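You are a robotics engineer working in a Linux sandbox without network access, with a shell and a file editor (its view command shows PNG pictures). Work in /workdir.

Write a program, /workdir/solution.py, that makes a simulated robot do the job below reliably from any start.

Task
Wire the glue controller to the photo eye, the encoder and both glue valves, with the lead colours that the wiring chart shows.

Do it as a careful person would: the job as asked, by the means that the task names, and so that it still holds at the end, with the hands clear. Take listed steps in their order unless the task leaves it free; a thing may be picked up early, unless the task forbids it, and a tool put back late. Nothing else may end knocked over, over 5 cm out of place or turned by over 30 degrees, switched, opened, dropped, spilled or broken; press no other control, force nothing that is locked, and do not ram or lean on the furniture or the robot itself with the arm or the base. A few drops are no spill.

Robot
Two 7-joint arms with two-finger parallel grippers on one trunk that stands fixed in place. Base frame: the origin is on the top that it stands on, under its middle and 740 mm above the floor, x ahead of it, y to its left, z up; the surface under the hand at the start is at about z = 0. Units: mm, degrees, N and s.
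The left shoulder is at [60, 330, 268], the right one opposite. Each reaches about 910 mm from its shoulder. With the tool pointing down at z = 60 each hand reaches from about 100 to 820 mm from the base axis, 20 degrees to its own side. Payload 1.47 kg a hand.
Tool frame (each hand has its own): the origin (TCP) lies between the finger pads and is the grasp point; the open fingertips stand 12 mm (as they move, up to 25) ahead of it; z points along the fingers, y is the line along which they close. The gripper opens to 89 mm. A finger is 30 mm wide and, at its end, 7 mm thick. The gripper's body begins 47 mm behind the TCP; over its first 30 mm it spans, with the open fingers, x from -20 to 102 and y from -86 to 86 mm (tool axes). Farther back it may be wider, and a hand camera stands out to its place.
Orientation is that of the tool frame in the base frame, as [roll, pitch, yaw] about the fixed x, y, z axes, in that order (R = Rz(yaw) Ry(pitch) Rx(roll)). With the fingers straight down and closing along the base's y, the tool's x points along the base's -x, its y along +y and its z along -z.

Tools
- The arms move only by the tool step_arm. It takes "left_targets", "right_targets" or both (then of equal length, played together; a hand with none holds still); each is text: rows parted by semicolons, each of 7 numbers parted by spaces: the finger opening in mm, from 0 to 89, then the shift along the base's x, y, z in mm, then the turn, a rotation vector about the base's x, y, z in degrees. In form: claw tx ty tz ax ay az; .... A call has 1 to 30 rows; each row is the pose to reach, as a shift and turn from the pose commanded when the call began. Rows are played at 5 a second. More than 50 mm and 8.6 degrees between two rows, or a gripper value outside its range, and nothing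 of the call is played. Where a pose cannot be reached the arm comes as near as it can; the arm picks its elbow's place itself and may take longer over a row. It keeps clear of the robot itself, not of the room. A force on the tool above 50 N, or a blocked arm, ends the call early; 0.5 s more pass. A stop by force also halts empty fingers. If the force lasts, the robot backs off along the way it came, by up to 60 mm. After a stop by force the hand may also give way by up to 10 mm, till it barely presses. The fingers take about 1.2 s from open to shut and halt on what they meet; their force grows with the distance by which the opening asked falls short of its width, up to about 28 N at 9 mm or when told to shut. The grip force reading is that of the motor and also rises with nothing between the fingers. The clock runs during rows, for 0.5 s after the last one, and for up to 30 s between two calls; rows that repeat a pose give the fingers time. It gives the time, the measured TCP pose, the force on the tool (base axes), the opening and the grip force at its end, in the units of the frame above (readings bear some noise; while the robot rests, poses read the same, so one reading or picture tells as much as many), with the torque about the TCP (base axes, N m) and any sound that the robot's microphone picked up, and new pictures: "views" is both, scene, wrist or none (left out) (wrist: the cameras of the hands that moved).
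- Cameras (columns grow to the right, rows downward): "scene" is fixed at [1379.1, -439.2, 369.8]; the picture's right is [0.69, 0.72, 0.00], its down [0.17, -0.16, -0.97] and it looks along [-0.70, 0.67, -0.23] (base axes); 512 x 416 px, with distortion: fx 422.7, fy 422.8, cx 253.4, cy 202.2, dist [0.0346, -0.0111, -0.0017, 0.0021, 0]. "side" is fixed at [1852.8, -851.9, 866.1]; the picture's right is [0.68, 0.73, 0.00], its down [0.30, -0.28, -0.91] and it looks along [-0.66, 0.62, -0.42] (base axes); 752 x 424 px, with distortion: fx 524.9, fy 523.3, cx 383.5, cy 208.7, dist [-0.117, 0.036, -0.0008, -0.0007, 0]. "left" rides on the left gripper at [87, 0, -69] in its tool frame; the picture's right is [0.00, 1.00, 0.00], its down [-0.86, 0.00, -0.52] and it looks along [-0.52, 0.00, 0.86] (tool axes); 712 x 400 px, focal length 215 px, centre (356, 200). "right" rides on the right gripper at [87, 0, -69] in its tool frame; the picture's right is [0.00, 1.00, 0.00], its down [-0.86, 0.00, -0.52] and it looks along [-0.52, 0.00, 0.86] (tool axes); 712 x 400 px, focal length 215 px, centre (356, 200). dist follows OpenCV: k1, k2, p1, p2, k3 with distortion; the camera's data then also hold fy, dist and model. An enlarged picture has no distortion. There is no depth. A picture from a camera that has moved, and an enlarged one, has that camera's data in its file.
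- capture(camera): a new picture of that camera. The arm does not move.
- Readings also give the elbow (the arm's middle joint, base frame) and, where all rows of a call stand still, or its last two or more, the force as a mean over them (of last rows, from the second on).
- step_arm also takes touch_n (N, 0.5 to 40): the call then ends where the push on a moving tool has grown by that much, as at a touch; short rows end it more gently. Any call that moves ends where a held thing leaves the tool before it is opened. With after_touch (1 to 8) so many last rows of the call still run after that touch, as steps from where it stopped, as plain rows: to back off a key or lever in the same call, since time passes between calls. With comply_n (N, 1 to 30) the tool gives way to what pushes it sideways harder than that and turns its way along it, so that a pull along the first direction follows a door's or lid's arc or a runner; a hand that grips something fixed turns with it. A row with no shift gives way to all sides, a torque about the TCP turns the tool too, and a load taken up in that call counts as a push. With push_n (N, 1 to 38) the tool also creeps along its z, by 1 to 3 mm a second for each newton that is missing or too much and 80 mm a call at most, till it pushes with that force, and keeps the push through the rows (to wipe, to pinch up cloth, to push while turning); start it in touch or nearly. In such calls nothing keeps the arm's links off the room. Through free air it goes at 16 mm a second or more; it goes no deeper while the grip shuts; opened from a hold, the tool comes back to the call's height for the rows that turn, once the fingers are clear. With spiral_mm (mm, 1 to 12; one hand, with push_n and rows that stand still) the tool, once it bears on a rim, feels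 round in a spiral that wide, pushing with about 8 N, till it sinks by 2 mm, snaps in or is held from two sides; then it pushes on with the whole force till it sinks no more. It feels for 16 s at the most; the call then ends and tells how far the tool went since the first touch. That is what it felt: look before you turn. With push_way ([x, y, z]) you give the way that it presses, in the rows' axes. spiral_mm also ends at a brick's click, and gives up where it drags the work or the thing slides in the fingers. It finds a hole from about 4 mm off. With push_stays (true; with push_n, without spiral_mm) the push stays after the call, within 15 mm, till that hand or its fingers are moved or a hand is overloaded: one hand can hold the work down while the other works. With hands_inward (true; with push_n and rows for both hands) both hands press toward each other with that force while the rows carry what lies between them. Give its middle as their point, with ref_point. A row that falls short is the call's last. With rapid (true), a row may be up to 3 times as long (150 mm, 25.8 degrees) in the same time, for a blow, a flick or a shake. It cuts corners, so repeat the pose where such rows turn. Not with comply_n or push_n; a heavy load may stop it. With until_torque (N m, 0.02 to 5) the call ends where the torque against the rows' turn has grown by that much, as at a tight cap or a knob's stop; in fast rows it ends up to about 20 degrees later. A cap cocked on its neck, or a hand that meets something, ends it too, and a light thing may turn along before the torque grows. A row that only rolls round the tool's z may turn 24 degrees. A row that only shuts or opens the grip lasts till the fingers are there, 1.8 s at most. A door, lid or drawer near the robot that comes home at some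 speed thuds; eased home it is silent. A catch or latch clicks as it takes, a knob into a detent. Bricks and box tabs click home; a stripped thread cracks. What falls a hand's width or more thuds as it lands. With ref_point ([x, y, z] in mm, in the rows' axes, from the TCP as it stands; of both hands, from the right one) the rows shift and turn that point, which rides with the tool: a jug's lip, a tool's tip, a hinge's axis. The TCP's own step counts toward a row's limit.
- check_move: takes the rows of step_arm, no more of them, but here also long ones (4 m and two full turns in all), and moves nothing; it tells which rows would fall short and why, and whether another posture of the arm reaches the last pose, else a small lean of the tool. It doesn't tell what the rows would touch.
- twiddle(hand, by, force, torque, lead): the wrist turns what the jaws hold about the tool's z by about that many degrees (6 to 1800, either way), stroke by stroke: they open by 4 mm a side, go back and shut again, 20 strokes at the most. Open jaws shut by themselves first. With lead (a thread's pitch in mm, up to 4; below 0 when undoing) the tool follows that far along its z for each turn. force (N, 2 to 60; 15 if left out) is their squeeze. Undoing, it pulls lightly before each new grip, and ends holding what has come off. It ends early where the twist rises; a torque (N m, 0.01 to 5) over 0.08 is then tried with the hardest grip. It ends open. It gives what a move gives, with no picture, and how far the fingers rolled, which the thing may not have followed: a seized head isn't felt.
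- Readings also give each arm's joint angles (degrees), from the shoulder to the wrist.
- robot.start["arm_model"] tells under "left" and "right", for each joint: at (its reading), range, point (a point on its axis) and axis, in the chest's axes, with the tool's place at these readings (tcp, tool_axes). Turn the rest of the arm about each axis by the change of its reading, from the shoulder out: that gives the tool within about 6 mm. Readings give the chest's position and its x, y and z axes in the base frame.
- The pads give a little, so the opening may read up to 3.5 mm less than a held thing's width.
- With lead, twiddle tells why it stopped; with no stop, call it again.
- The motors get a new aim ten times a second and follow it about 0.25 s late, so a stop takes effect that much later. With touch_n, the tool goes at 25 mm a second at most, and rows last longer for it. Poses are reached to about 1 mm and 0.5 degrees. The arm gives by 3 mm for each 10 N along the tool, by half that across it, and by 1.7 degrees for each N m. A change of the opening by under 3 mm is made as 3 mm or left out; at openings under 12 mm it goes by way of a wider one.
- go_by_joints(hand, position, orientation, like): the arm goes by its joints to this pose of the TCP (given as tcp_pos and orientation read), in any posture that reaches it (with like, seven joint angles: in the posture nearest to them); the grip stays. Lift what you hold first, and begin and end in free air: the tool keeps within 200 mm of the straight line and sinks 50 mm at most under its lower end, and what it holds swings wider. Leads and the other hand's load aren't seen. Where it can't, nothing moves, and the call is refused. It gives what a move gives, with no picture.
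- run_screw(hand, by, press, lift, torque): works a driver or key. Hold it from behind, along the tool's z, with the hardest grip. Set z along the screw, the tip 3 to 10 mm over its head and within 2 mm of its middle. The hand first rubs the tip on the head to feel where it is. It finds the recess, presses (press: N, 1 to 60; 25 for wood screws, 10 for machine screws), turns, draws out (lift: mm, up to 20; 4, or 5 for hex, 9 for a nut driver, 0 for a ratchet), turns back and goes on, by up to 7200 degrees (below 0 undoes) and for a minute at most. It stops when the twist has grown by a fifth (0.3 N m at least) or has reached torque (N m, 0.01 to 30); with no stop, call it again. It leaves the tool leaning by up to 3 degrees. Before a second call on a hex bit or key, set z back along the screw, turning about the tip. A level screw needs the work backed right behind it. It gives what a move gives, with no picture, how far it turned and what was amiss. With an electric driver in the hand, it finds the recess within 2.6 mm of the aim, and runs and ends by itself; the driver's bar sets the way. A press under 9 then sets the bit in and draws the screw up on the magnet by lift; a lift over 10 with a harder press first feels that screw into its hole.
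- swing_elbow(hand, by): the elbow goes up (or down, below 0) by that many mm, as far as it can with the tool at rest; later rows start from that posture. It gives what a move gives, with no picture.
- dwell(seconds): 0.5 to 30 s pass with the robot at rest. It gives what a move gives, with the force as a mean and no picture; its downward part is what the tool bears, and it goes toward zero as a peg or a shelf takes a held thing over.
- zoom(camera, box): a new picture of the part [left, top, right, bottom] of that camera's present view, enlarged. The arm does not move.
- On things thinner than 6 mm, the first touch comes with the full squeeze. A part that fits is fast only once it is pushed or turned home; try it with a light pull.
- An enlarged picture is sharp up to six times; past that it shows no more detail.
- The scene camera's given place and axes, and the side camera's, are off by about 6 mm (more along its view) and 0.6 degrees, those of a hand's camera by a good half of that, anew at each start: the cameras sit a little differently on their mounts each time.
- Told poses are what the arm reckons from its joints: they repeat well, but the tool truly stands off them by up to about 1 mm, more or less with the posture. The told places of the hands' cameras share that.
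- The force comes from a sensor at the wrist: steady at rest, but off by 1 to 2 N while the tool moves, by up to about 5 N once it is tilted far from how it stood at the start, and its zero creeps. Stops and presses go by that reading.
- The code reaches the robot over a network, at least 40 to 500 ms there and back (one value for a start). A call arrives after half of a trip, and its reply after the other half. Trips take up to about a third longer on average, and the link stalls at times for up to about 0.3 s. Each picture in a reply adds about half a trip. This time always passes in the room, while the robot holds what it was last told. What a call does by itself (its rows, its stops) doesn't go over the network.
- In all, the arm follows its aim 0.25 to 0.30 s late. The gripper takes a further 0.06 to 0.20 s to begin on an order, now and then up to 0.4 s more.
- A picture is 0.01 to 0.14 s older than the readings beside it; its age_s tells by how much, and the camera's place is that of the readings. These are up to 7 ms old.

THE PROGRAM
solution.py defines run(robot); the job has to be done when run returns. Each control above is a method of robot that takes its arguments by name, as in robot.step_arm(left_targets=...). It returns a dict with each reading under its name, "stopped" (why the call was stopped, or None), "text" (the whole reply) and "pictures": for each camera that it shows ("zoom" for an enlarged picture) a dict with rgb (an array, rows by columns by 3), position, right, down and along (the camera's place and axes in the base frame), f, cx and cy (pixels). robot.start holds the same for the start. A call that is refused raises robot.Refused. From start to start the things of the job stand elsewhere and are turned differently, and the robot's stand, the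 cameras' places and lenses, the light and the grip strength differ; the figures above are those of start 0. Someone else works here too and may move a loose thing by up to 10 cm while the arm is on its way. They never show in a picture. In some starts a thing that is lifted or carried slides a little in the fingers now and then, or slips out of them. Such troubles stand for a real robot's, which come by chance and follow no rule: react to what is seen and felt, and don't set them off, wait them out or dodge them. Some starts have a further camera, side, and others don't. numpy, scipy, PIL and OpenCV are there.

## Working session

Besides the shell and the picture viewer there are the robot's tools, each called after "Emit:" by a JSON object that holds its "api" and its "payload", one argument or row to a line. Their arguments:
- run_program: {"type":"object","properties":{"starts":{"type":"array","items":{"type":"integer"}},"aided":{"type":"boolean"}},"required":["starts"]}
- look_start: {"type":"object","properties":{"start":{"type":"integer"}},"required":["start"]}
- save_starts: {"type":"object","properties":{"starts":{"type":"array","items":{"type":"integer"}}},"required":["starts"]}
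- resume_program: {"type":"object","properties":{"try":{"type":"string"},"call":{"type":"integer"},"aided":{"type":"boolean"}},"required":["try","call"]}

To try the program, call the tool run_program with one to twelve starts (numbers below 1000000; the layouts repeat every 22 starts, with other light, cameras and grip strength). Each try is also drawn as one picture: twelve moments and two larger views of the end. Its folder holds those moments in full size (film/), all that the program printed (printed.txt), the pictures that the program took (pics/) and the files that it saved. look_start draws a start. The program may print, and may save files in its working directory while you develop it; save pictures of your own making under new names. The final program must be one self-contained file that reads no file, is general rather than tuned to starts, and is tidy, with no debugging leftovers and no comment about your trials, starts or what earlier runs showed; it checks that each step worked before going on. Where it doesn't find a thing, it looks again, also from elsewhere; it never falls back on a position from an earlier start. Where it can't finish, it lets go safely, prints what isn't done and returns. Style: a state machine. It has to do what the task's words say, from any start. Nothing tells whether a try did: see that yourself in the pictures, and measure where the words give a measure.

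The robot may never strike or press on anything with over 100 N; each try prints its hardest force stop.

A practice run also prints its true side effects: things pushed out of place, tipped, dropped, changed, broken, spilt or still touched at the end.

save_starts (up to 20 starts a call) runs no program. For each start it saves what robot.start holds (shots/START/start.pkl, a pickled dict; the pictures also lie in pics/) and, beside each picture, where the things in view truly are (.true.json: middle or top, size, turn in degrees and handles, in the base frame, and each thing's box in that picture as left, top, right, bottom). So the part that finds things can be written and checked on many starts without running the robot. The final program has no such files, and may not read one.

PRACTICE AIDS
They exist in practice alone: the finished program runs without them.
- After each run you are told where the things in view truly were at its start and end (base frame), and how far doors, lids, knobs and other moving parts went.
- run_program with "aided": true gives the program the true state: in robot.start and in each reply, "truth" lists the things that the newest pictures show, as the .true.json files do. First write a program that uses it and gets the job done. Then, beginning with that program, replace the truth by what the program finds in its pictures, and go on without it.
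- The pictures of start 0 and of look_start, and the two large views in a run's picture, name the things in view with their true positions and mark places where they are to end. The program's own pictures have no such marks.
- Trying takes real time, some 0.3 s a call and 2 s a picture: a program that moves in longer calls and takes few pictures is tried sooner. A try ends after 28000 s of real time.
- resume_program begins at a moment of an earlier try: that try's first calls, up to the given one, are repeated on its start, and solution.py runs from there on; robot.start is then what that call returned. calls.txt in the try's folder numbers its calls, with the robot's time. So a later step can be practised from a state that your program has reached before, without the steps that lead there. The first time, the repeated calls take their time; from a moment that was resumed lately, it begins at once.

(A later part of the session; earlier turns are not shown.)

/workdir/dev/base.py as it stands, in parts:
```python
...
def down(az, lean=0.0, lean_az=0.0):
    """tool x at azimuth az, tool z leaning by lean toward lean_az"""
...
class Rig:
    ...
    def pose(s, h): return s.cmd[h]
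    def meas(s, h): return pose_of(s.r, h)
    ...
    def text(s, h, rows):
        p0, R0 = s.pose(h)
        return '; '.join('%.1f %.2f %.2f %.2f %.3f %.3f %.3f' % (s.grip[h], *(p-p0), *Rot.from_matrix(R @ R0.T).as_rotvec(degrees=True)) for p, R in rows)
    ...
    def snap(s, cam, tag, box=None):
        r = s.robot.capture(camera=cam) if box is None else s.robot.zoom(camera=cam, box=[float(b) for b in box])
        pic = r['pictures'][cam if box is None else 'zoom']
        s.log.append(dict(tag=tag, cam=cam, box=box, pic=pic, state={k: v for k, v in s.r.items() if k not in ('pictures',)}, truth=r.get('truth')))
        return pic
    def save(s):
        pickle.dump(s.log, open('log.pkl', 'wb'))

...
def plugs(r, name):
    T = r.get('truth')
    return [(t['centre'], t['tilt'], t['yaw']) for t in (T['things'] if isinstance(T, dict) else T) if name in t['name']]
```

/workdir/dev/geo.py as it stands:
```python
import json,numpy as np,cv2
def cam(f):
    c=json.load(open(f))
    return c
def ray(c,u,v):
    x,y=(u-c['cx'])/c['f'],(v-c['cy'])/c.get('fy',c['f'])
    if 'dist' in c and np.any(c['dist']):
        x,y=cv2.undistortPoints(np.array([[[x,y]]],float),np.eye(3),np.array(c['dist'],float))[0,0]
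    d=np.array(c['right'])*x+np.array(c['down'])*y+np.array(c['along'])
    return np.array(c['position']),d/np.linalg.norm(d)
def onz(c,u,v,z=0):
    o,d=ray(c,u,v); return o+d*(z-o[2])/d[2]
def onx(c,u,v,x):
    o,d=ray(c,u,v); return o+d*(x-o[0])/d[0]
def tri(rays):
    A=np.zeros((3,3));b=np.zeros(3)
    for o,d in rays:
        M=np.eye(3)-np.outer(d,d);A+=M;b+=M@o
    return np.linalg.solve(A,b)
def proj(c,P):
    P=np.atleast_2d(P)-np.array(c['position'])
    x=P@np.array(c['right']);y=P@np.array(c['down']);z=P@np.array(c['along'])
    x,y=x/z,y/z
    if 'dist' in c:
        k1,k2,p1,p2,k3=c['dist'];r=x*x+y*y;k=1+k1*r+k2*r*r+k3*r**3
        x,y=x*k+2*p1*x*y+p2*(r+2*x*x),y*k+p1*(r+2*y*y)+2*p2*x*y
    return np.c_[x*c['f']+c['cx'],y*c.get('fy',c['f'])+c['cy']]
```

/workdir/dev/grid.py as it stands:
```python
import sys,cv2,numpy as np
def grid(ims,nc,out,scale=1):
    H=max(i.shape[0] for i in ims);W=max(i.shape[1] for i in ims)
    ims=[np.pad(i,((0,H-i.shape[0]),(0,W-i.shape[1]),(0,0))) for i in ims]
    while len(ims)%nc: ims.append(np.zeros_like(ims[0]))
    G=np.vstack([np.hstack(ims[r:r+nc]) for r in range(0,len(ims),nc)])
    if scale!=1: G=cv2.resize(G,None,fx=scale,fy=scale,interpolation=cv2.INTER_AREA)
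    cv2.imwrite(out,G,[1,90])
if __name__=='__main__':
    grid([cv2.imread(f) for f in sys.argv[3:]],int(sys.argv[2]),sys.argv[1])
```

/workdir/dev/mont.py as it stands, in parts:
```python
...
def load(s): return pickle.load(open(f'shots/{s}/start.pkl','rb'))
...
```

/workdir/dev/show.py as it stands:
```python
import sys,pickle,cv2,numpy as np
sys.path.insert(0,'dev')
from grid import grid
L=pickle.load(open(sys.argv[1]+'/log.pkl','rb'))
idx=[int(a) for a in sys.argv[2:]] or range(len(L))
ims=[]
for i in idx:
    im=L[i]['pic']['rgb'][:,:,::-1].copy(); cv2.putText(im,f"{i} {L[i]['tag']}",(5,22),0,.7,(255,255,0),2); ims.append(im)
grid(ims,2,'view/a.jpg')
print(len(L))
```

View /workdir/view/a.jpg

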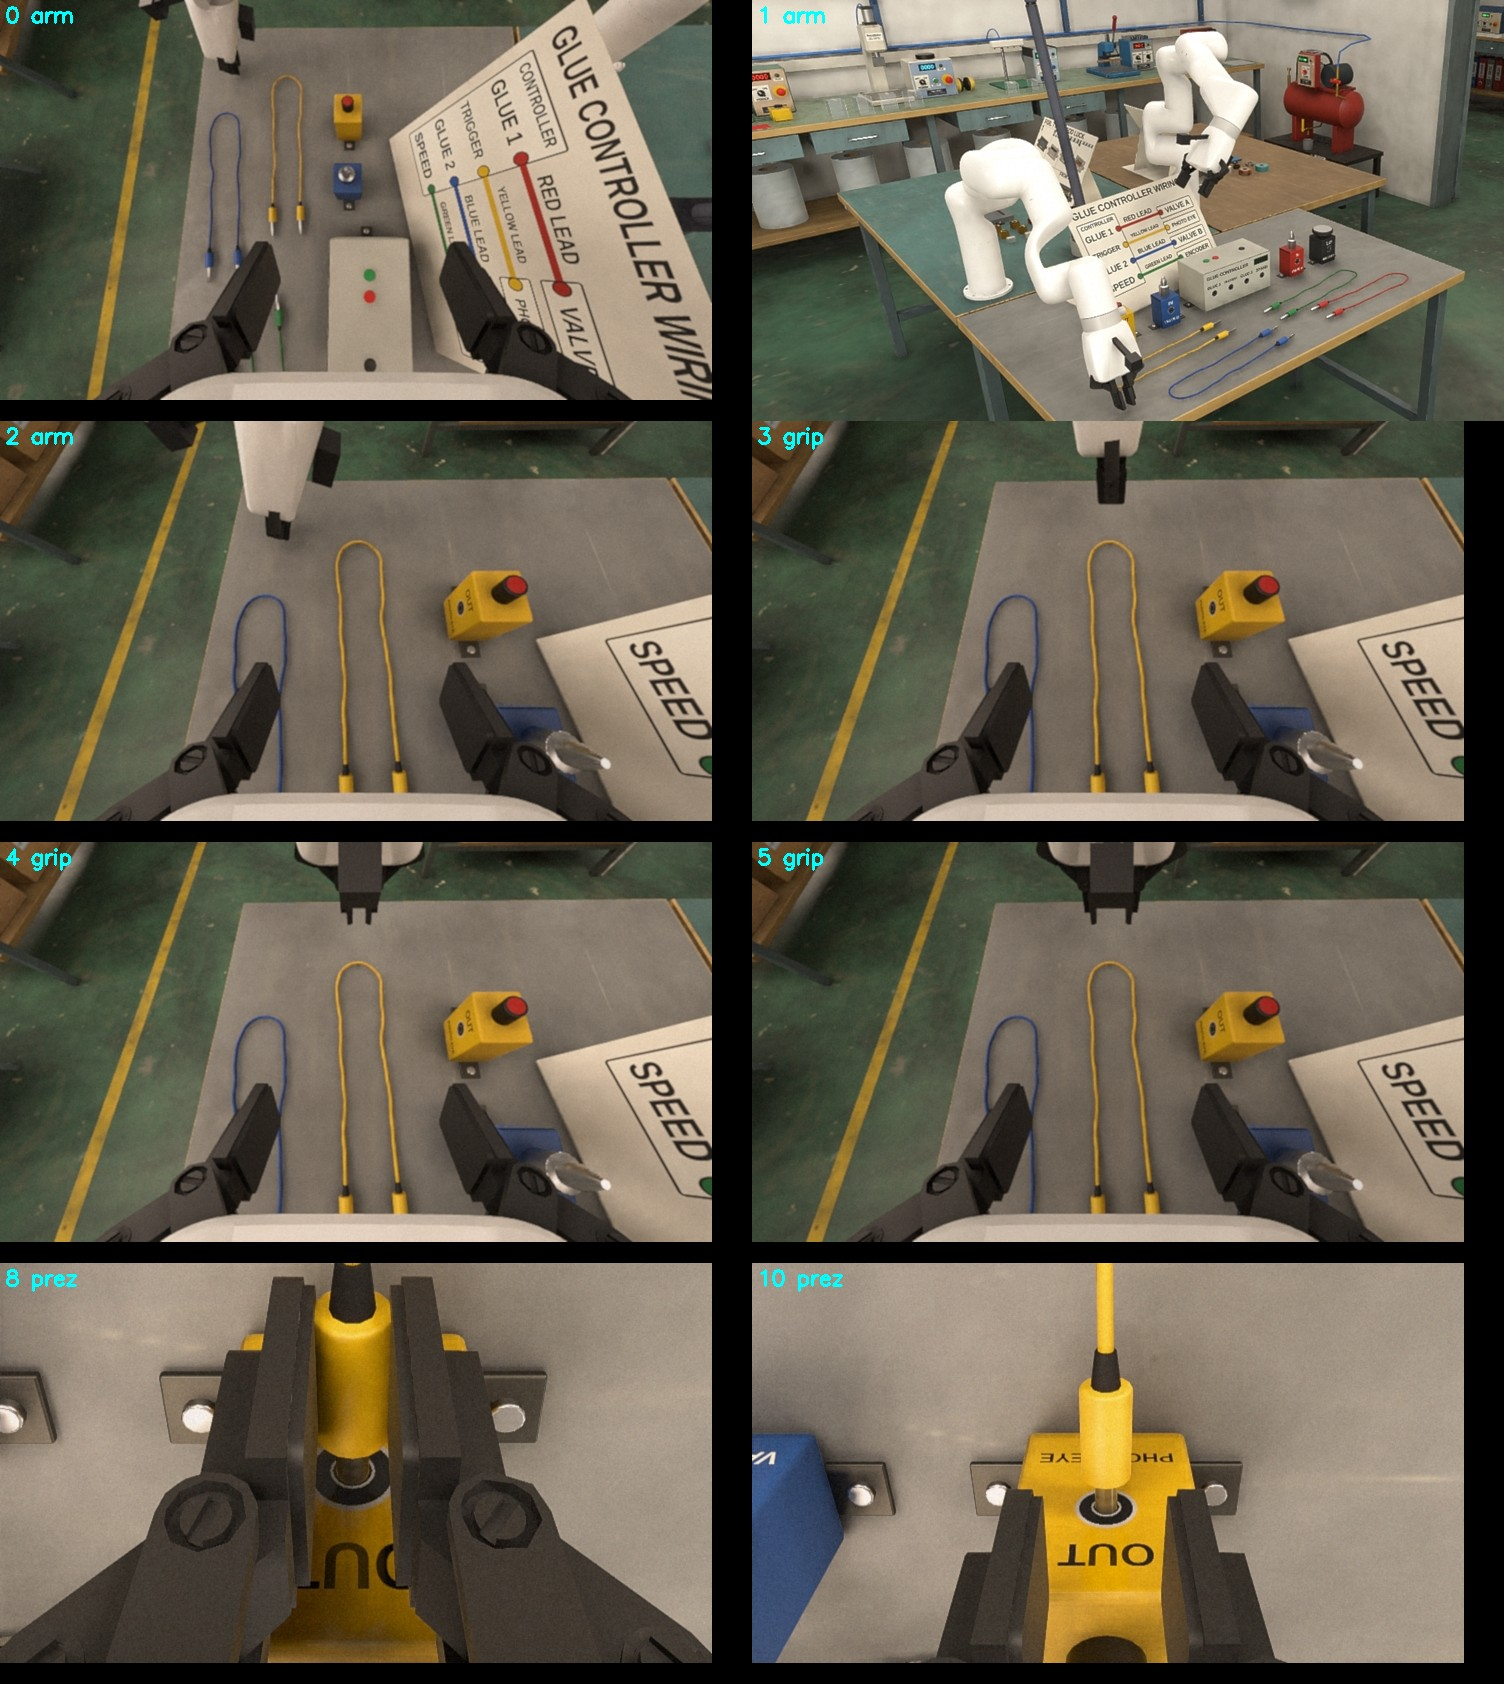

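```bash
cd /workdir && python3 dev/show.py runs/006_start0 6 7 9 11; tail -12 runs/006_start0/calls.txt; cat dev/base.py > solution.py; cat >> solution.py <<'E'

def run(robot):
    g = Rig(robot)
    h = 'right'
    g.grip[h] = 0
    print(g.r['text'])
    for k in range(3):
        r = robot.step_arm(right_targets='0 -2 0 0.5 0 0 0;0 -2 0 0.5 0 0 0;0 -2 0 0.5 0 0 0')
        print([l for l in r['text'].split('\n') if not l.startswith(('left', 'chest'))])
        if r['stopped']: break
    g.r = r
    g.snap(h, 'prez', [296, 215, 416, 335])
    print(plugs(robot.capture(camera='scene'), 'yellow plug'))
    for k in range(14):
        r = robot.step_arm(right_targets='0 2.5 0 0 0 0 0;0 2.5 0 0 0 0 0;0 2.5 0 0 0 0 0')
        print(r['right_tcp_pos'], r['right_mean force'], r['stopped'], [l for l in r['text'].split('\n') if not l.startswith(('left', 'chest', 'right', 't:'))])
    g.save()
E
```

```text
12
34 68.7 s step_arm
35 70.0 s step_arm
36 71.4 s step_arm
37 72.7 s step_arm
38 74.0 s step_arm
39 75.4 s step_arm
40 75.6 s zoom
41 75.8 s zoom
42 78.7 s step_arm
43 80.0 s step_arm
44 80.2 s zoom
45 80.4 s zoom
```

View /workdir/view/a.jpg

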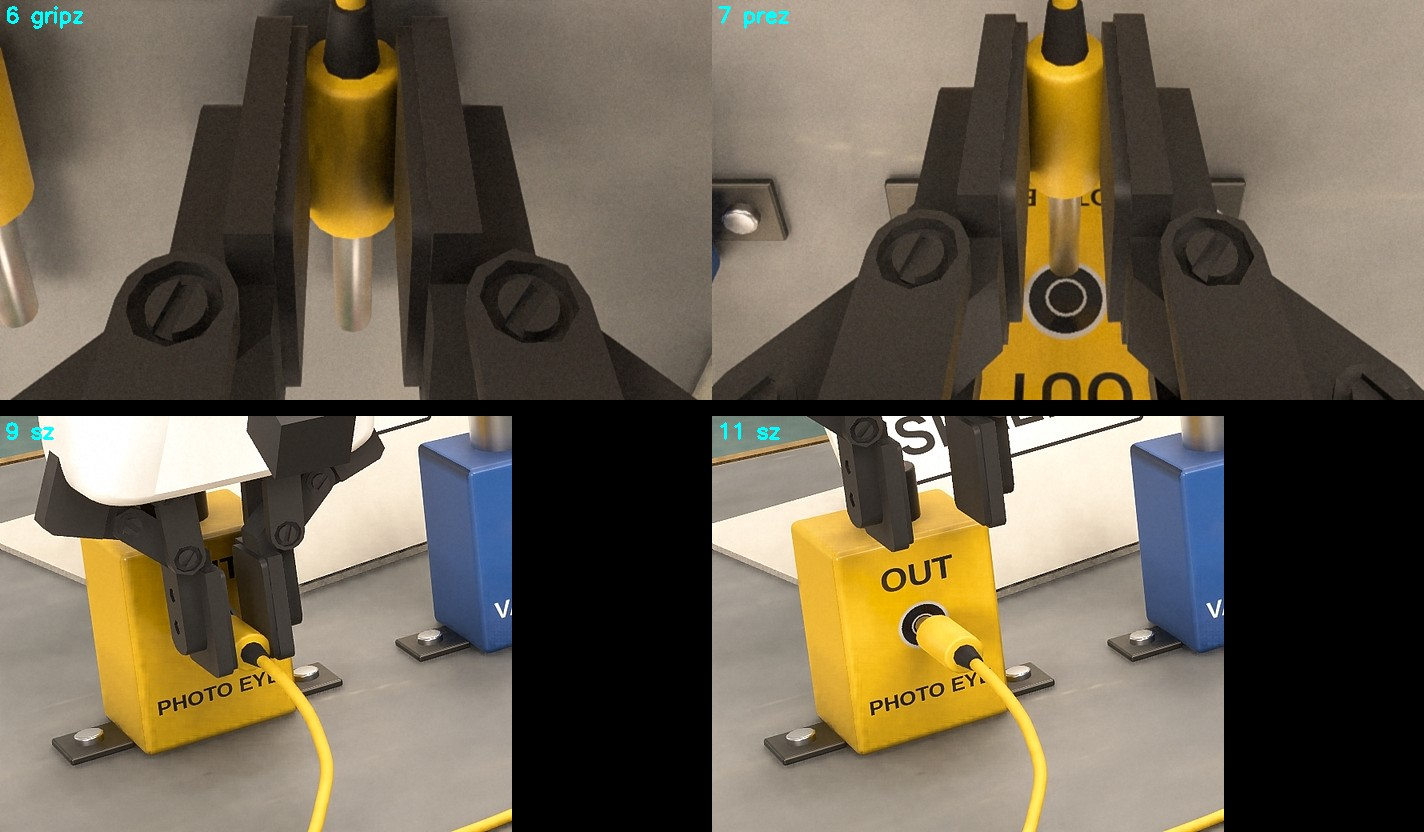

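Emit:
{"api": "resume_program", "payload": {
  "try": "runs/006_start0",
  "call": 39,
  "aided": true
}}

```text
start 0: the program ran to its end; ended at 99 s after 19 calls; force stops 0; side effects: glue yellow lead a is still touched; picture: runs/007_start0/film.png
truly, at the start (base frame, mm): yellow lead middle [675.0, -183.0, 3.0]; yellow plug middle [637.0, 0.0, 7.0], turned -145.0 degrees; yellow plug middle [694.0, 3.0, 7.0], turned 1.0 degrees; green lead middle [677.0, 362.0, 3.0]; green plug middle [672.0, 175.0, 7.0], turned -36.0 degrees; green plug middle [728.0, 182.0, 7.0], turned -168.0 degrees; red lead middle [777.0, 458.0, 3.0]; red plug middle [750.0, 273.0, 7.0], turned -177.0 degrees; red plug middle [806.0, 274.0, 7.0], turned -175.0 degrees; blue lead middle [802.0, -94.0, 3.0]; blue plug middle [757.0, 86.0, 7.0], turned 3.0 degrees; blue plug middle [813.0, 92.0, 7.0], turned -47.0 degrees; wiring chart middle [322.0, 21.0, 133.0], turned 101.0 degrees
truly, at the end (base frame, mm): yellow lead middle [712.0, -257.0, 9.0]; yellow plug middle [601.0, -195.0, 45.0], turned -76.0 degrees; yellow plug middle [694.0, -61.0, 7.0], turned -85.0 degrees; green lead middle [677.0, 362.0, 3.0]; green plug middle [672.0, 175.0, 7.0], turned -36.0 degrees; green plug middle [728.0, 182.0, 7.0], turned -168.0 degrees; red lead middle [777.0, 458.0, 3.0]; red plug middle [750.0, 273.0, 7.0], turned -177.0 degrees; red plug middle [806.0, 274.0, 7.0], turned -175.0 degrees; blue lead middle [802.0, -94.0, 3.0]; blue plug middle [757.0, 86.0, 7.0], turned 3.0 degrees; blue plug middle [813.0, 92.0, 7.0], turned -47.0 degrees; wiring chart middle [322.0, 21.0, 133.0], turned 101.0 degrees
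n force: [31.86, 2.18, -13.47]
right_moment: [0.02, -0.63, 0.0]
right_grip_width: 14.0
right_gripper_force: 27.6
right_joint angles: [21.3, 26.0, -7.5, 111.6, 4.5, 40.3, 11.5]
right_elbow: [226.0, -273.0, 509.1]
right joints allow a turn about the tool's z of: [200.0, -230.0]
chest position: [0.1, 0.0, 268.1]
chest axes: [[1.0, 0.0, -0.0003], [0.0, 1.0, 0.0001], [0.0003, -0.0001, 1.0]]
['t: 76.7', 'right_tcp_pos: [591.4, -195.5, 66.3]', 'right_orientation: [-179.7, -2.5, -0.2]', 'right_ft_force: [32.7, 2.4, -13.5]', 'right_mean force: [32.85, 2.32, -13.48]', 'right_moment: [0.02, -0.61, 0.01]', 'right_grip_width: 14.0', 'right_gripper_force: 27.6', 'right_joint angles: [21.4, 25.6, -7.5, 112.1, 4.4, 40.1, 11.5]', 'right_elbow: [224.1, -272.9, 510.1]', "right joints allow a turn about the tool's z of: [200.0, -230.0]"]
['t: 78.0', 'right_tcp_pos: [589.1, -195.6, 67.1]', 'right_orientation: [-179.7, -2.6, -0.2]', 'right_ft_force: [33.1, 2.4, -13.6]', 'right_mean force: [33.18, 2.33, -13.49]', 'right_moment: [0.02, -0.66, -0.01]', 'right_grip_width: 14.0', 'right_gripper_force: 27.5', 'right_joint angles: [21.5, 25.2, -7.5, 112.7, 4.3, 39.8, 11.6]', 'right_elbow: [222.0, -274.1, 511.1]', "right joints allow a turn about the tool's z of: [200.0, -230.0]"]
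['t: 79.4', 'right_tcp_pos: [587.1, -195.6, 67.7]', 'right_orientation: [-179.7, -2.6, -0.2]', 'right_ft_force: [33.0, 2.2, -13.7]', 'right_mean force: [33.18, 2.14, -13.61]', 'right_moment: [0.05, -0.66, -0.02]', 'right_grip_width: 14.0', 'right_gripper_force: 28.0', 'right_joint angles: [21.6, 24.8, -7.5, 113.2, 4.3, 39.7, 11.7]', 'right_elbow: [221.2, -273.9, 512.0]', "right joints allow a turn about the tool's z of: [200.0, -230.0]"]
[([581.0, -195.0, 46.0], 88, -171.0), ([694.0, -60.0, 7.0], 90, -85.0)]
[585.3, -195.3, 67.1] [22.23, 0.71, -8.67] None []
[585.3, -195.2, 67.0] [15.3, -0.14, -5.47] None []
[585.5, -195.2, 66.7] [11.02, -0.27, -3.48] None []
[585.6, -195.2, 66.6] [5.97, -1.27, -1.09] None []
[585.7, -195.1, 66.3] [-0.49, -2.28, 0.49] None []
[585.8, -195.1, 66.2] [-6.13, -2.39, 2.92] None []
[586.0, -195.0, 66.1] [-13.06, -3.22, 6.08] None []
[586.4, -195.1, 65.9] [-18.97, -3.84, 9.45] None []
[586.6, -195.1, 65.8] [-22.39, -4.18, 11.25] None []
[599.0, -194.8, 65.7] [-6.22, -1.78, 2.12] None []
[601.3, -194.8, 65.7] [0.2, -0.03, -0.38] None []
[604.0, -194.6, 66.2] [0.07, 0.09, -0.41] None []
[606.8, -194.8, 66.0] [0.22, 0.2, -0.58] None []
[608.9, -195.4, 65.8] [0.18, 0.06, -0.39] None []
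```

```bash
cd /workdir; cat runs/007_start0/printed.txt | cut -c1-600 | head -40
```

```text
t: 75.4
left_tcp_pos: [520.3, 399.2, 329.9]
left_orientation: [179.9, 0.0, -60.0]
left_ft_force: [0.1, -0.2, 0.1]
left_mean force: [0.02, -0.23, 0.07]
left_moment: [0.02, 0.01, 0.0]
left_grip_width: 88.8
left_gripper_force: 0.1
left_joint angles: [63.9, -7.7, -68.1, 103.0, -7.2, 80.0, -62.8]
left_elbow: [95.1, 369.1, 560.8]
right_tcp_pos: [593.1, -195.5, 66.0]
right_orientation: [-179.8, -2.4, -0.2]
right_ft_force: [31.8, 2.3, -13.6]
right_mean force: [31.86, 2.18, -13.47]
right_moment: [0.02, -0.63, 0.0]
right_grip_width: 14.0
right_gripper_force: 27.6
right_joint angles: [21.3, 26.0, -7.5, 111.6, 4.5, 40.3, 11.5]
right_elbow: [226.0, -273.0, 509.1]
right joints allow a turn about the tool's z of: [200.0, -230.0]
chest position: [0.1, 0.0, 268.1]
chest axes: [[1.0, 0.0, -0.0003], [0.0, 1.0, 0.0001], [0.0003, -0.0001, 1.0]]
['t: 76.7', 'right_tcp_pos: [591.4, -195.5, 66.3]', 'right_orientation: [-179.7, -2.5, -0.2]', 'right_ft_force: [32.7, 2.4, -13.5]', 'right_mean force: [32.85, 2.32, -13.48]', 'right_moment: [0.02, -0.61, 0.01]', 'right_grip_width: 14.0', 'right_gripper_force: 27.6', 'right_joint angles: [21.4, 25.6, -7.5, 112.1, 4.4, 40.1, 11.5]', 'right_elbow: [224.1, -272.9, 510.1]', "right joints allow a turn about the tool's z of: [200.0, -230.0]"]
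['t: 78.0', 'right_tcp_pos: [589.1, -195.6, 67.1]', 'right_orientation: [-179.7, -2.6, -0.2]', 'right_ft_force: [33.1, 2.4, -13.6]', 'right_mean force: [33.18, 2.33, -13.49]', 'right_moment: [0.02, -0.66, -0.01]', 'right_grip_width: 14.0', 'right_gripper_force: 27.5', 'right_joint angles: [21.5, 25.2, -7.5, 112.7, 4.3, 39.8, 11.6]', 'right_elbow: [222.0, -274.1, 511.1]', "right joints allow a turn about the tool's z of: [200.0, -230.0]"]
['t: 79.4', 'right_tcp_pos: [587.1, -195.6, 67.7]', 'right_orientation: [-179.7, -2.6, -0.2]', 'right_ft_force: [33.0, 2.2, -13.7]', 'right_mean force: [33.18, 2.14, -13.61]', 'right_moment: [0.05, -0.66, -0.02]', 'right_grip_width: 14.0', 'right_gripper_force: 28.0', 'right_joint angles: [21.6, 24.8, -7.5, 113.2, 4.3, 39.7, 11.7]', 'right_elbow: [221.2, -273.9, 512.0]', "right joints allow a turn about the tool's z of: [200.0, -230.0]"]
[([581.0, -195.0, 46.0], 88, -171.0), ([694.0, -60.0, 7.0], 90, -85.0)]
[585.3, -195.3, 67.1] [22.23, 0.71, -8.67] None []
[585.3, -195.2, 67.0] [15.3, -0.14, -5.47] None []
[585.5, -195.2, 66.7] [11.02, -0.27, -3.48] None []
[585.6, -195.2, 66.6] [5.97, -1.27, -1.09] None []
[585.7, -195.1, 66.3] [-0.49, -2.28, 0.49] None []
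[585.8, -195.1, 66.2] [-6.13, -2.39, 2.92] None []
[586.0, -195.0, 66.1] [-13.06, -3.22, 6.08] None []
[586.4, -195.1, 65.9] [-18.97, -3.84, 9.45] None []
[586.6, -195.1, 65.8] [-22.39, -4.18, 11.25] None []
[599.0, -194.8, 65.7] [-6.22, -1.78, 2.12] None []
[601.3, -194.8, 65.7] [0.2, -0.03, -0.38] None []
[604.0, -194.6, 66.2] [0.07, 0.09, -0.41] None []
[606.8, -194.8, 66.0] [0.22, 0.2, -0.58] None []
[608.9, -195.4, 65.8] [0.18, 0.06, -0.39] None []
```

```bash
cd /workdir && cat dev/base.py > solution.py; cat >> solution.py <<'E'

def run(robot):
    def st(rows, **kw):
        r = robot.step_arm(right_targets=';'.join('0 %f %f %f 0 0 0' % tuple(x) for x in rows), **kw)
        print(kw, r['t'], r['right_tcp_pos'], r['right_ft_force'], r.get('right_mean force'), [l for l in r['text'].split('\n') if not l.startswith(('left', 'chest', 'right', 't:'))])
        return r
    st([(15, 0, 0), (30, 0, 0), (38, 0, 0)])
    for F in (8, 14, 22):
        print('---', F)
        st([(-3, 0, 0)]+[(-3, 0, 0)]*7, push_n=F, push_way=[-1, 0, 0])
        st([(0, 0, 0)]*8, push_n=F, push_way=[-1, 0, 0])
        for k in range(8):
            r = st([(3, 0, 0)]*2)
            if r['right_tcp_pos'][0] > 600: break
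        st([(612-r['right_tcp_pos'][0], 0, 0)])
    print('spiral')
    st([(4, 3.5, 0)])
    st([(0, 0, 0)]*2, push_n=26, push_way=[-1, 0, 0], spiral_mm=6)
    st([(20, 0, 0)], touch_n=34)
E
```

```text
(no output)
```

Emit:
{"api": "resume_program", "payload": {
  "try": "runs/006_start0",
  "call": 39,
  "aided": true
}}

```text
start 0: the program ran to its end; ended at 112 s after 24 calls; force stops 0; side effects: glue yellow lead a is still touched; picture: runs/008_start0/film.png
truly, at the start (base frame, mm): yellow lead middle [675.0, -183.0, 3.0]; yellow plug middle [637.0, 0.0, 7.0], turned -145.0 degrees; yellow plug middle [694.0, 3.0, 7.0], turned 1.0 degrees; green lead middle [677.0, 362.0, 3.0]; green plug middle [672.0, 175.0, 7.0], turned -36.0 degrees; green plug middle [728.0, 182.0, 7.0], turned -168.0 degrees; red lead middle [777.0, 458.0, 3.0]; red plug middle [750.0, 273.0, 7.0], turned -177.0 degrees; red plug middle [806.0, 274.0, 7.0], turned -175.0 degrees; blue lead middle [802.0, -94.0, 3.0]; blue plug middle [757.0, 86.0, 7.0], turned 3.0 degrees; blue plug middle [813.0, 92.0, 7.0], turned -47.0 degrees; wiring chart middle [322.0, 21.0, 133.0], turned 101.0 degrees
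truly, at the end (base frame, mm): yellow lead middle [726.0, -263.0, 9.0]; yellow plug middle [602.0, -195.0, 46.0], turned -102.0 degrees; yellow plug middle [694.0, -71.0, 7.0], turned -32.0 degrees; green lead middle [677.0, 362.0, 3.0]; green plug middle [672.0, 175.0, 7.0], turned -36.0 degrees; green plug middle [728.0, 182.0, 7.0], turned -168.0 degrees; red lead middle [777.0, 458.0, 3.0]; red plug middle [750.0, 273.0, 7.0], turned -177.0 degrees; red plug middle [806.0, 274.0, 7.0], turned -175.0 degrees; blue lead middle [802.0, -94.0, 3.0]; blue plug middle [757.0, 86.0, 7.0], turned 3.0 degrees; blue plug middle [813.0, 92.0, 7.0], turned -47.0 degrees; wiring chart middle [322.0, 21.0, 133.0], turned 101.0 degrees
{} 76.7 [617.4, -194.5, 64.4] [0.0, 0.3, 0.0] None []
--- 8
{'push_n': 8, 'push_way': [-1, 0, 0]} 79.0 [601.4, -195.2, 65.5] [7.2, 0.8, -2.3] [4.68, 0.4, -1.54] []
{'push_n': 8, 'push_way': [-1, 0, 0]} 81.4 [601.3, -195.2, 65.6] [8.5, 0.3, -2.5] [7.95, 0.46, -2.42] []
{} 82.5 [601.5, -195.1, 65.1] [2.7, -0.8, 0.6] None []
{} 83.5 [611.1, -194.6, 64.7] [0.2, 0.2, -0.2] None []
--- 14
{'push_n': 14, 'push_way': [-1, 0, 0]} 85.9 [595.2, -195.4, 65.4] [11.6, 0.8, -3.8] [9.86, 0.59, -3.55] []
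{'push_n': 14, 'push_way': [-1, 0, 0]} 88.2 [595.1, -195.4, 65.4] [15.6, 1.2, -5.3] [14.16, 1.16, -4.98] []
{} 89.4 [595.2, -195.4, 65.2] [8.6, 0.5, -2.7] None []
{} 90.5 [595.4, -195.2, 64.9] [0.5, 0.4, 0.9] None []
{} 91.6 [595.9, -195.0, 64.3] [-4.2, -0.4, 3.3] None []
{} 92.7 [599.2, -195.1, 64.3] [-4.5, -0.6, 3.5] None []
{} 93.8 [604.1, -195.2, 64.8] [-0.8, 0.0, 1.5] None []
{} 94.8 [612.1, -195.0, 64.3] [0.1, 0.0, 0.0] None []
--- 22
{'push_n': 22, 'push_way': [-1, 0, 0]} 97.1 [597.7, -195.5, 66.1] [22.7, 2.4, -8.9] [17.53, 1.72, -6.96] []
{'push_n': 22, 'push_way': [-1, 0, 0]} 99.5 [597.7, -195.5, 66.1] [22.8, 2.3, -9.1] [22.26, 2.25, -8.8] []
{} 100.6 [595.9, -195.4, 65.7] [10.4, 0.8, -3.8] None []
{} 101.8 [595.9, -195.3, 65.4] [3.6, 0.4, -0.9] None []
{} 102.9 [596.2, -195.3, 65.0] [-2.6, -0.5, 2.3] None []
{} 104.0 [598.9, -195.2, 64.7] [-3.9, -1.0, 2.7] None []
{} 105.2 [603.7, -195.1, 64.9] [-0.1, -0.5, 0.5] None []
{} 106.1 [612.2, -194.9, 64.1] [0.3, -0.1, -0.6] None []
spiral
{} 107.0 [615.8, -191.1, 64.2] [0.1, 0.2, -0.4] None []
{'push_n': 26, 'push_way': [-1, 0, 0], 'spiral_mm': 6} 110.7 [593.9, -194.6, 65.6] [2.2, -0.1, -1.1] [8.48, -0.78, -1.99] ['the right tool went since the first touch: [-16.3, -0.3, -0.4]', 'stopped in row 2 (right hand): it sank and bears again, or is held from two sides; the commanded pose is now the measured one']
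{'touch_n': 34} 112.2 [614.0, -194.3, 66.5] [0.0, 0.1, -0.4] None []
```

```bash
cd /workdir; cat runs/008_start0/printed.txt | cut -c1-500 | head -60
```

```text
{} 76.7 [617.4, -194.5, 64.4] [0.0, 0.3, 0.0] None []
--- 8
{'push_n': 8, 'push_way': [-1, 0, 0]} 79.0 [601.4, -195.2, 65.5] [7.2, 0.8, -2.3] [4.68, 0.4, -1.54] []
{'push_n': 8, 'push_way': [-1, 0, 0]} 81.4 [601.3, -195.2, 65.6] [8.5, 0.3, -2.5] [7.95, 0.46, -2.42] []
{} 82.5 [601.5, -195.1, 65.1] [2.7, -0.8, 0.6] None []
{} 83.5 [611.1, -194.6, 64.7] [0.2, 0.2, -0.2] None []
--- 14
{'push_n': 14, 'push_way': [-1, 0, 0]} 85.9 [595.2, -195.4, 65.4] [11.6, 0.8, -3.8] [9.86, 0.59, -3.55] []
{'push_n': 14, 'push_way': [-1, 0, 0]} 88.2 [595.1, -195.4, 65.4] [15.6, 1.2, -5.3] [14.16, 1.16, -4.98] []
{} 89.4 [595.2, -195.4, 65.2] [8.6, 0.5, -2.7] None []
{} 90.5 [595.4, -195.2, 64.9] [0.5, 0.4, 0.9] None []
{} 91.6 [595.9, -195.0, 64.3] [-4.2, -0.4, 3.3] None []
{} 92.7 [599.2, -195.1, 64.3] [-4.5, -0.6, 3.5] None []
{} 93.8 [604.1, -195.2, 64.8] [-0.8, 0.0, 1.5] None []
{} 94.8 [612.1, -195.0, 64.3] [0.1, 0.0, 0.0] None []
--- 22
{'push_n': 22, 'push_way': [-1, 0, 0]} 97.1 [597.7, -195.5, 66.1] [22.7, 2.4, -8.9] [17.53, 1.72, -6.96] []
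{'push_n': 22, 'push_way': [-1, 0, 0]} 99.5 [597.7, -195.5, 66.1] [22.8, 2.3, -9.1] [22.26, 2.25, -8.8] []
{} 100.6 [595.9, -195.4, 65.7] [10.4, 0.8, -3.8] None []
{} 101.8 [595.9, -195.3, 65.4] [3.6, 0.4, -0.9] None []
{} 102.9 [596.2, -195.3, 65.0] [-2.6, -0.5, 2.3] None []
{} 104.0 [598.9, -195.2, 64.7] [-3.9, -1.0, 2.7] None []
{} 105.2 [603.7, -195.1, 64.9] [-0.1, -0.5, 0.5] None []
{} 106.1 [612.2, -194.9, 64.1] [0.3, -0.1, -0.6] None []
spiral
{} 107.0 [615.8, -191.1, 64.2] [0.1, 0.2, -0.4] None []
{'push_n': 26, 'push_way': [-1, 0, 0], 'spiral_mm': 6} 110.7 [593.9, -194.6, 65.6] [2.2, -0.1, -1.1] [8.48, -0.78, -1.99] ['the right tool went since the first touch: [-16.3, -0.3, -0.4]', 'stopped in row 2 (right hand): it sank and bears again, or is held from two sides; the commanded pose is now the measured one']
{'touch_n': 34} 112.2 [614.0, -194.3, 66.5] [0.0, 0.1, -0.4] None []
```

```bash
cd /workdir && python3 - <<'E'
import sys,pickle; sys.path.insert(0,'dev')
from geo import *
from grid import grid
L=pickle.load(open('runs/006_start0/log.pkl','rb'))
ims=[]
# released plug: rectify to plane z=45
c=L[10]['pic']
xs=np.arange(630,545,-0.08);ys=np.arange(-175,-215,-0.08)
X,Y=np.meshgrid(xs,ys)
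uv=proj(c,np.c_[X.ravel(),Y.ravel(),np.full(X.size,45)]).reshape(*X.shape,2).astype(np.float32)
im=cv2.remap(c['rgb'][:,:,::-1],uv[...,0]-.5,uv[...,1]-.5,cv2.INTER_CUBIC)
for x in range(550,630,5):
    u=int((630-x)/.08);cv2.line(im,(u,0),(u,60),(255,0,255),1);cv2.putText(im,str(x),(u-15,80),0,.5,(255,0,255),1)
ims.append(im)
L=pickle.load(open('runs/004_start0/log.pkl','rb'))
c=L[1]['pic']
xs=np.arange(617,657,0.08);ys=np.arange(-42,43,0.08)
Y,X=np.meshgrid(ys,xs)
uv=proj(c,np.c_[X.ravel(),Y.ravel(),np.full(X.size,7)]).reshape(*X.shape,2).astype(np.float32)
im=cv2.remap(c['rgb'][:,:,::-1],uv[...,0]-.5,uv[...,1]-.5,cv2.INTER_CUBIC)
for x in range(-40,45,5):
    u=int((x+42)/.08);cv2.line(im,(u,0),(u,60),(255,0,255),1);cv2.putText(im,str(x),(u-15,80),0,.5,(255,0,255),1)
ims.append(im)
grid(ims,1,'view/a.jpg')
E
cat dev/base.py > solution.py; cat >> solution.py <<'E'

def run(robot):
    def st(rows, **kw):
        r = robot.step_arm(right_targets=';'.join('0 %f %f %f 0 0 0' % tuple(x) for x in rows), **kw)
        print(kw, r['t'], r['right_tcp_pos'], r['right_orientation'], r['right_ft_force'], r.get('right_mean force'), r['right_moment'], [l for l in r['text'].split('\n') if not l.startswith(('left', 'chest', 'right', 't:'))])
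        return r
    st([(3, 0, 2)]*2)
    st([(0, 0, 2)]*2)
    st([(-2, 0, 1)]*2)
    print(plugs(robot.capture(camera='scene'), 'yellow plug'))
    st([(0, 0, 0)]*8, push_n=28, push_way=[-1, 0, 0], comply_n=1)
    print(plugs(robot.capture(camera='scene'), 'yellow plug'))
    for k in range(7):
        r = st([(4, 0, -1.3)]*2)
        if r['right_tcp_pos'][0] > 600: break
E
```

```text
(no output)
```

View /workdir/view/a.jpg

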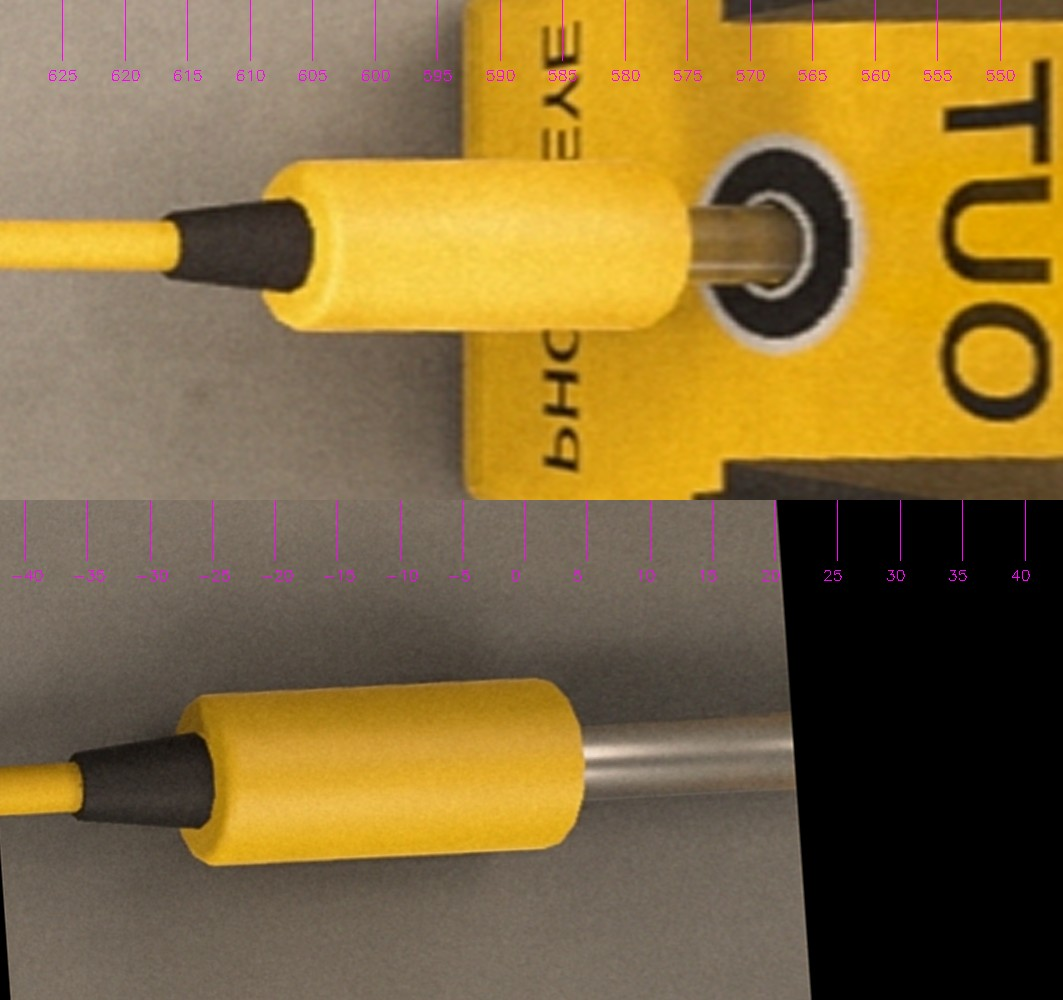

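Emit:
{"api": "resume_program", "payload": {
  "try": "runs/006_start0",
  "call": 39,
  "aided": true
}}

```text
start 0: the program ran to its end; ended at 90 s after 13 calls; force stops 0; side effects: glue yellow lead a is still touched; picture: runs/009_start0/film.png
truly, at the start (base frame, mm): yellow lead middle [675.0, -183.0, 3.0]; yellow plug middle [637.0, 0.0, 7.0], turned -145.0 degrees; yellow plug middle [694.0, 3.0, 7.0], turned 1.0 degrees; green lead middle [677.0, 362.0, 3.0]; green plug middle [672.0, 175.0, 7.0], turned -36.0 degrees; green plug middle [728.0, 182.0, 7.0], turned -168.0 degrees; red lead middle [777.0, 458.0, 3.0]; red plug middle [750.0, 273.0, 7.0], turned -177.0 degrees; red plug middle [806.0, 274.0, 7.0], turned -175.0 degrees; blue lead middle [802.0, -94.0, 3.0]; blue plug middle [757.0, 86.0, 7.0], turned 3.0 degrees; blue plug middle [813.0, 92.0, 7.0], turned -47.0 degrees; wiring chart middle [322.0, 21.0, 133.0], turned 101.0 degrees
truly, at the end (base frame, mm): yellow lead middle [705.0, -256.0, 9.0]; yellow plug middle [569.0, -195.0, 45.0], turned -43.0 degrees; yellow plug middle [694.0, -60.0, 7.0], turned -54.0 degrees; green lead middle [677.0, 362.0, 3.0]; green plug middle [672.0, 175.0, 7.0], turned -36.0 degrees; green plug middle [728.0, 182.0, 7.0], turned -168.0 degrees; red lead middle [777.0, 458.0, 3.0]; red plug middle [750.0, 273.0, 7.0], turned -177.0 degrees; red plug middle [806.0, 274.0, 7.0], turned -175.0 degrees; blue lead middle [802.0, -94.0, 3.0]; blue plug middle [757.0, 86.0, 7.0], turned 3.0 degrees; blue plug middle [813.0, 92.0, 7.0], turned -47.0 degrees; wiring chart middle [322.0, 21.0, 133.0], turned 101.0 degrees
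{} 76.5 [593.1, -195.5, 66.0] [-179.8, -2.2, -0.2] [27.7, 1.9, -14.7] None [0.02, -0.68, -0.02] []
{} 77.6 [592.9, -195.5, 66.2] [-179.8, -2.1, -0.2] [29.6, 2.4, -17.9] None [0.03, -0.63, -0.03] []
{} 78.7 [591.7, -195.4, 66.4] [-179.8, -2.1, -0.2] [31.0, 2.6, -18.2] None [0.02, -0.62, -0.03] []
[([581.0, -195.0, 46.0], 88, -168.0), ([694.0, -60.0, 7.0], 90, -85.0)]
{'push_n': 28, 'push_way': [-1, 0, 0], 'comply_n': 1} 81.3 [580.5, -195.3, 65.1] [-180.0, 0.6, 0.0] [24.6, 0.0, -2.1] [21.39, -0.24, -3.44] [-0.05, -0.46, -0.05] ['heard: snap']
[([569.0, -195.0, 45.0], 90, -49.0), ([694.0, -60.0, 7.0], 90, -49.0)]
{} 82.8 [580.3, -195.3, 65.3] [-179.9, 0.9, 0.0] [26.1, 1.8, -3.2] None [-0.27, 0.86, -0.15] []
{} 83.9 [580.4, -195.2, 65.1] [-179.9, 1.4, 0.2] [8.0, -1.3, 7.3] None [-0.03, -0.06, -0.06] []
{} 85.0 [580.7, -195.1, 64.9] [180.0, 1.9, 0.4] [-3.5, -3.2, 14.5] None [-0.05, 0.02, -0.04] []
{} 86.2 [581.0, -195.1, 64.7] [179.9, 2.5, 0.4] [-12.3, -3.8, 20.6] None [-0.05, 0.26, -0.07] []
{} 87.3 [582.1, -195.2, 63.6] [179.8, 3.3, 0.5] [-19.9, -4.9, 24.3] None [-0.1, 0.56, -0.06] []
{} 88.6 [584.2, -195.0, 61.1] [179.8, 3.5, 0.5] [-22.6, -4.9, 23.7] None [-0.11, 0.53, -0.06] []
{} 89.8 [587.7, -194.8, 57.8] [179.8, 3.6, 0.5] [-23.2, -4.7, 21.1] None [-0.13, 0.48, -0.05] []
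```

```bash
cd /workdir && cat > dev/kin.py <<'E'
import numpy as np
from scipy.spatial.transform import Rotation as Rot
def fk(model,q,chest=np.array([0,0,268.])):
    R=np.eye(3);t=np.zeros(3);pts=[];axes=[]
    for i in range(7):
        p=np.array(model['point'][i]);a=np.array(model['axis'][i]);a=a/np.linalg.norm(a)
        pts.append(R@p+t+chest);axes.append(R@a)
        Ri=Rot.from_rotvec(a*np.radians(q[i]-model['at'][i])).as_matrix()
        t=R@(p-Ri@p)+t;R=R@Ri
    return np.array(pts),np.array(axes),R@np.array(model['tcp'])+t+chest,R@np.array(model['tool_axes']).T
E
python3 - <<'E'
import sys,pickle; sys.path.insert(0,'dev')
from geo import *
from kin import *
np.set_printoptions(precision=1,suppress=True)
d=pickle.load(open('shots/0/start.pkl','rb'))
L=pickle.load(open('runs/006_start0/log.pkl','rb'))
e=L[1];c=e['pic'];S=2
im=cv2.resize(c['rgb'][:,:,::-1],None,fx=S,fy=S,interpolation=cv2.INTER_CUBIC)
for h in('right','left'):
    q=e['state'][h+'_joint angles'];pts,ax,p,R=fk(d['arm_model'][h],q)
    print(q,p,e['state'][h+'_tcp_pos']);print(pts)
    chain=[pts[1],pts[2],pts[3],pts[4]-342.5*(pts[4]-pts[3])/np.linalg.norm(pts[4]-pts[3])*0+np.sign(ax[4]@(pts[3]-pts[4]))*ax[4]*342.5,pts[4],pts[6],p]
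    uv=proj(c,np.array(chain))*S
    for a,b in zip(uv[:-1],uv[1:]): cv2.line(im,tuple(a.astype(int)),tuple(b.astype(int)),(255,0,255),1)
    for P,a in zip(chain,uv):
        z=(P-c['position'])@c['along']; cv2.circle(im,tuple(a.astype(int)),int(50*c['f']*S/z),(0,0,255),1)
cv2.imwrite('view/a.jpg',im[:,250:1250])
c=L[2]['pic']
for u,v in[(245,59),(667,58),(190,330),(710,120)]: print(onz(c,u,v))
c=pickle.load(open('shots/0/start.pkl','rb'))['pictures']['side']
for u,v in[(230,365),(513,221),(128,250),(410,170)]: print(onz(c,u,v))
E
```

```text
[7.4, 52.3, -9.8, 78.3, 14.1, 30.4, -8.4] [ 789.7 -329.    39.6] [789.7, -329.6, 39.7]
[[  60.  -330.   268. ]
 [  60.  -330.   268. ]
 [ 289.9 -300.2  447.2]
 [ 322.4 -304.9  406.2]
 [ 634.6 -319.2  245.9]
 [ 634.6 -319.2  245.9]
 [ 738.4 -329.7  180.3]]
[57.3, 0.5, -40.0, 109.2, 43.2, 64.1, -89.9] [520.8  50.6 329.4] [520.5, 50.7, 329.6]
[[ 60.  330.  268. ]
 [ 60.  330.  268. ]
 [ 61.4 327.9 561. ]
 [111.5 312.2 560.7]
 [444.5 208.7 518.9]
 [444.5 208.7 518.9]
 [520.6 146.6 444.4]]
[ 871.6 -449.7    0. ]
[ 151.3 -450.7    0. ]
[864.3 -42.9   0. ]
[ 145.5 -322.9    0. ]
[ 885.3 -457.6    0. ]
[889.5 720.6   0. ]
[ 120.9 -442.3    0. ]
[235.4 830.6   0. ]
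```

View /workdir/view/a.jpg

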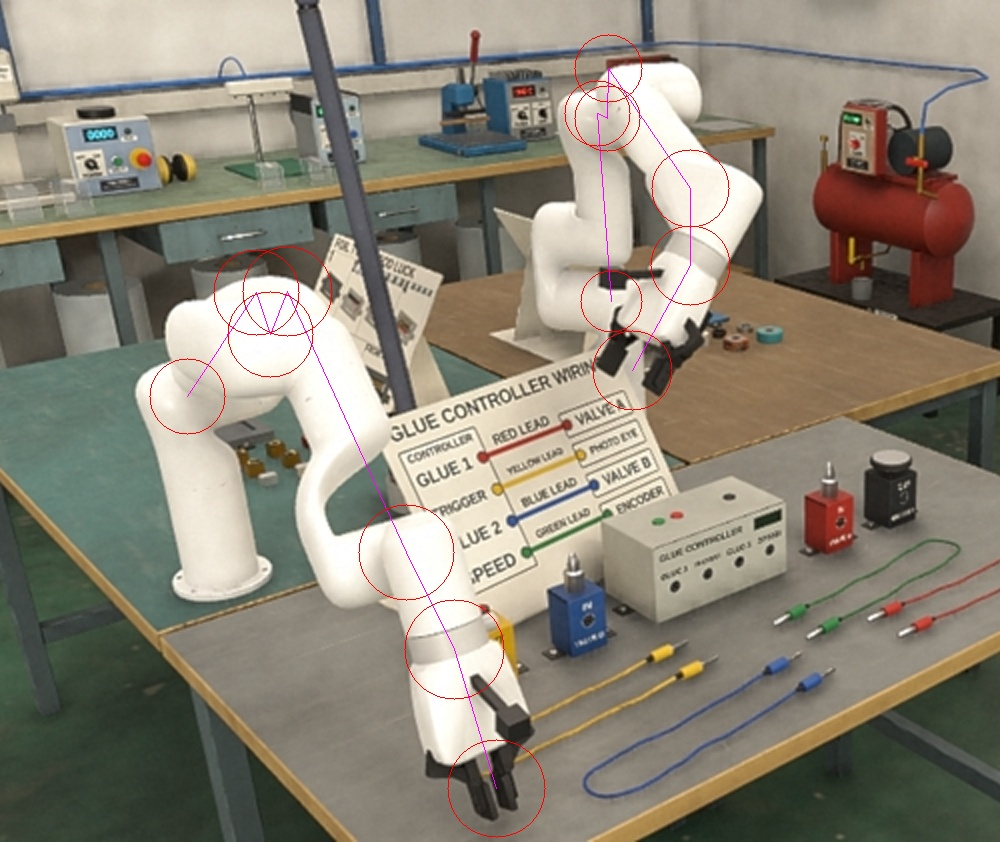

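```bash
cd /workdir && cat >> dev/base.py <<'E'

def both(g, ways, grip=None, **kw):
    rows = {h: g.rows(h, w, grip) for h, w in ways.items()}
    n = max(len(r) for r in rows.values())
    for h in rows:
        rows[h] += [rows[h][-1]]*(n-len(rows[h]))
    for i in range(0, n, 30):
        g.r = g.robot.step_arm(**{h+'_targets': g.text(h, rows[h][i:i+30]) for h in rows}, **kw)
        for h in rows: g.cmd[h] = rows[h][i:i+30][-1]
        if g.r['stopped']: print('STOP', g.r['stopped'])
    print(g.r['t'], [(g.meas(h)[0]-g.cmd[h][0]).round(1) for h in rows], g.r['left_joint angles'], g.r['right_joint angles'])
E
cat dev/base.py > solution.py; cat >> solution.py <<'E'

def run(robot):
    g = Rig(robot)
    t0 = time.time()
    H = ('left', 'right')
    up = {h: (np.r_[g.pose(h)[0][:2], max(380, g.pose(h)[0][2])], g.pose(h)[1]) for h in H}
    both(g, {'left': [up['left'], ((400, 250, 450), down(180, 20, 180))], 'right': [up['right'], ((400, -120, 450), down(180, 20, 180))]})
    for h in H: g.snap(h, 'chart')
    both(g, {'left': [((540, 380, 380), down(270)), ((640, 400, 230), down(0, 25, 0))], 'right': [((540, -120, 380), down(90)), ((640, -100, 230), down(0, 25, 0))]}, grip=30)
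    g.r = robot.swing_elbow(hand='left', by=200); print(g.r['t'], g.r['left_joint angles'], g.r['left_elbow'], g.r['stopped'])
    for h in H: g.snap(h, 'top')
    both(g, {'left': [((660, 380, 160), down(0, 12, 180))], 'right': [((660, -80, 160), down(0, 12, 180))]})
    for h in H: g.snap(h, 'row')
    both(g, {'left': [((660, 380, 150), down(40, 12, 220))], 'right': [((660, -80, 150), down(-40, 12, 140))]})
    for h in H: g.snap(h, 'rowa', [156, 80, 556, 305])
    both(g, {'left': [((660, 300, 150), down(-35, 12, 145))], 'right': [((660, -20, 150), down(35, 12, 215))]})
    for h in H: g.snap(h, 'rowb', [156, 80, 556, 305])
    print('real', time.time()-t0)
    g.save()
E
```

```text
(no output)
```

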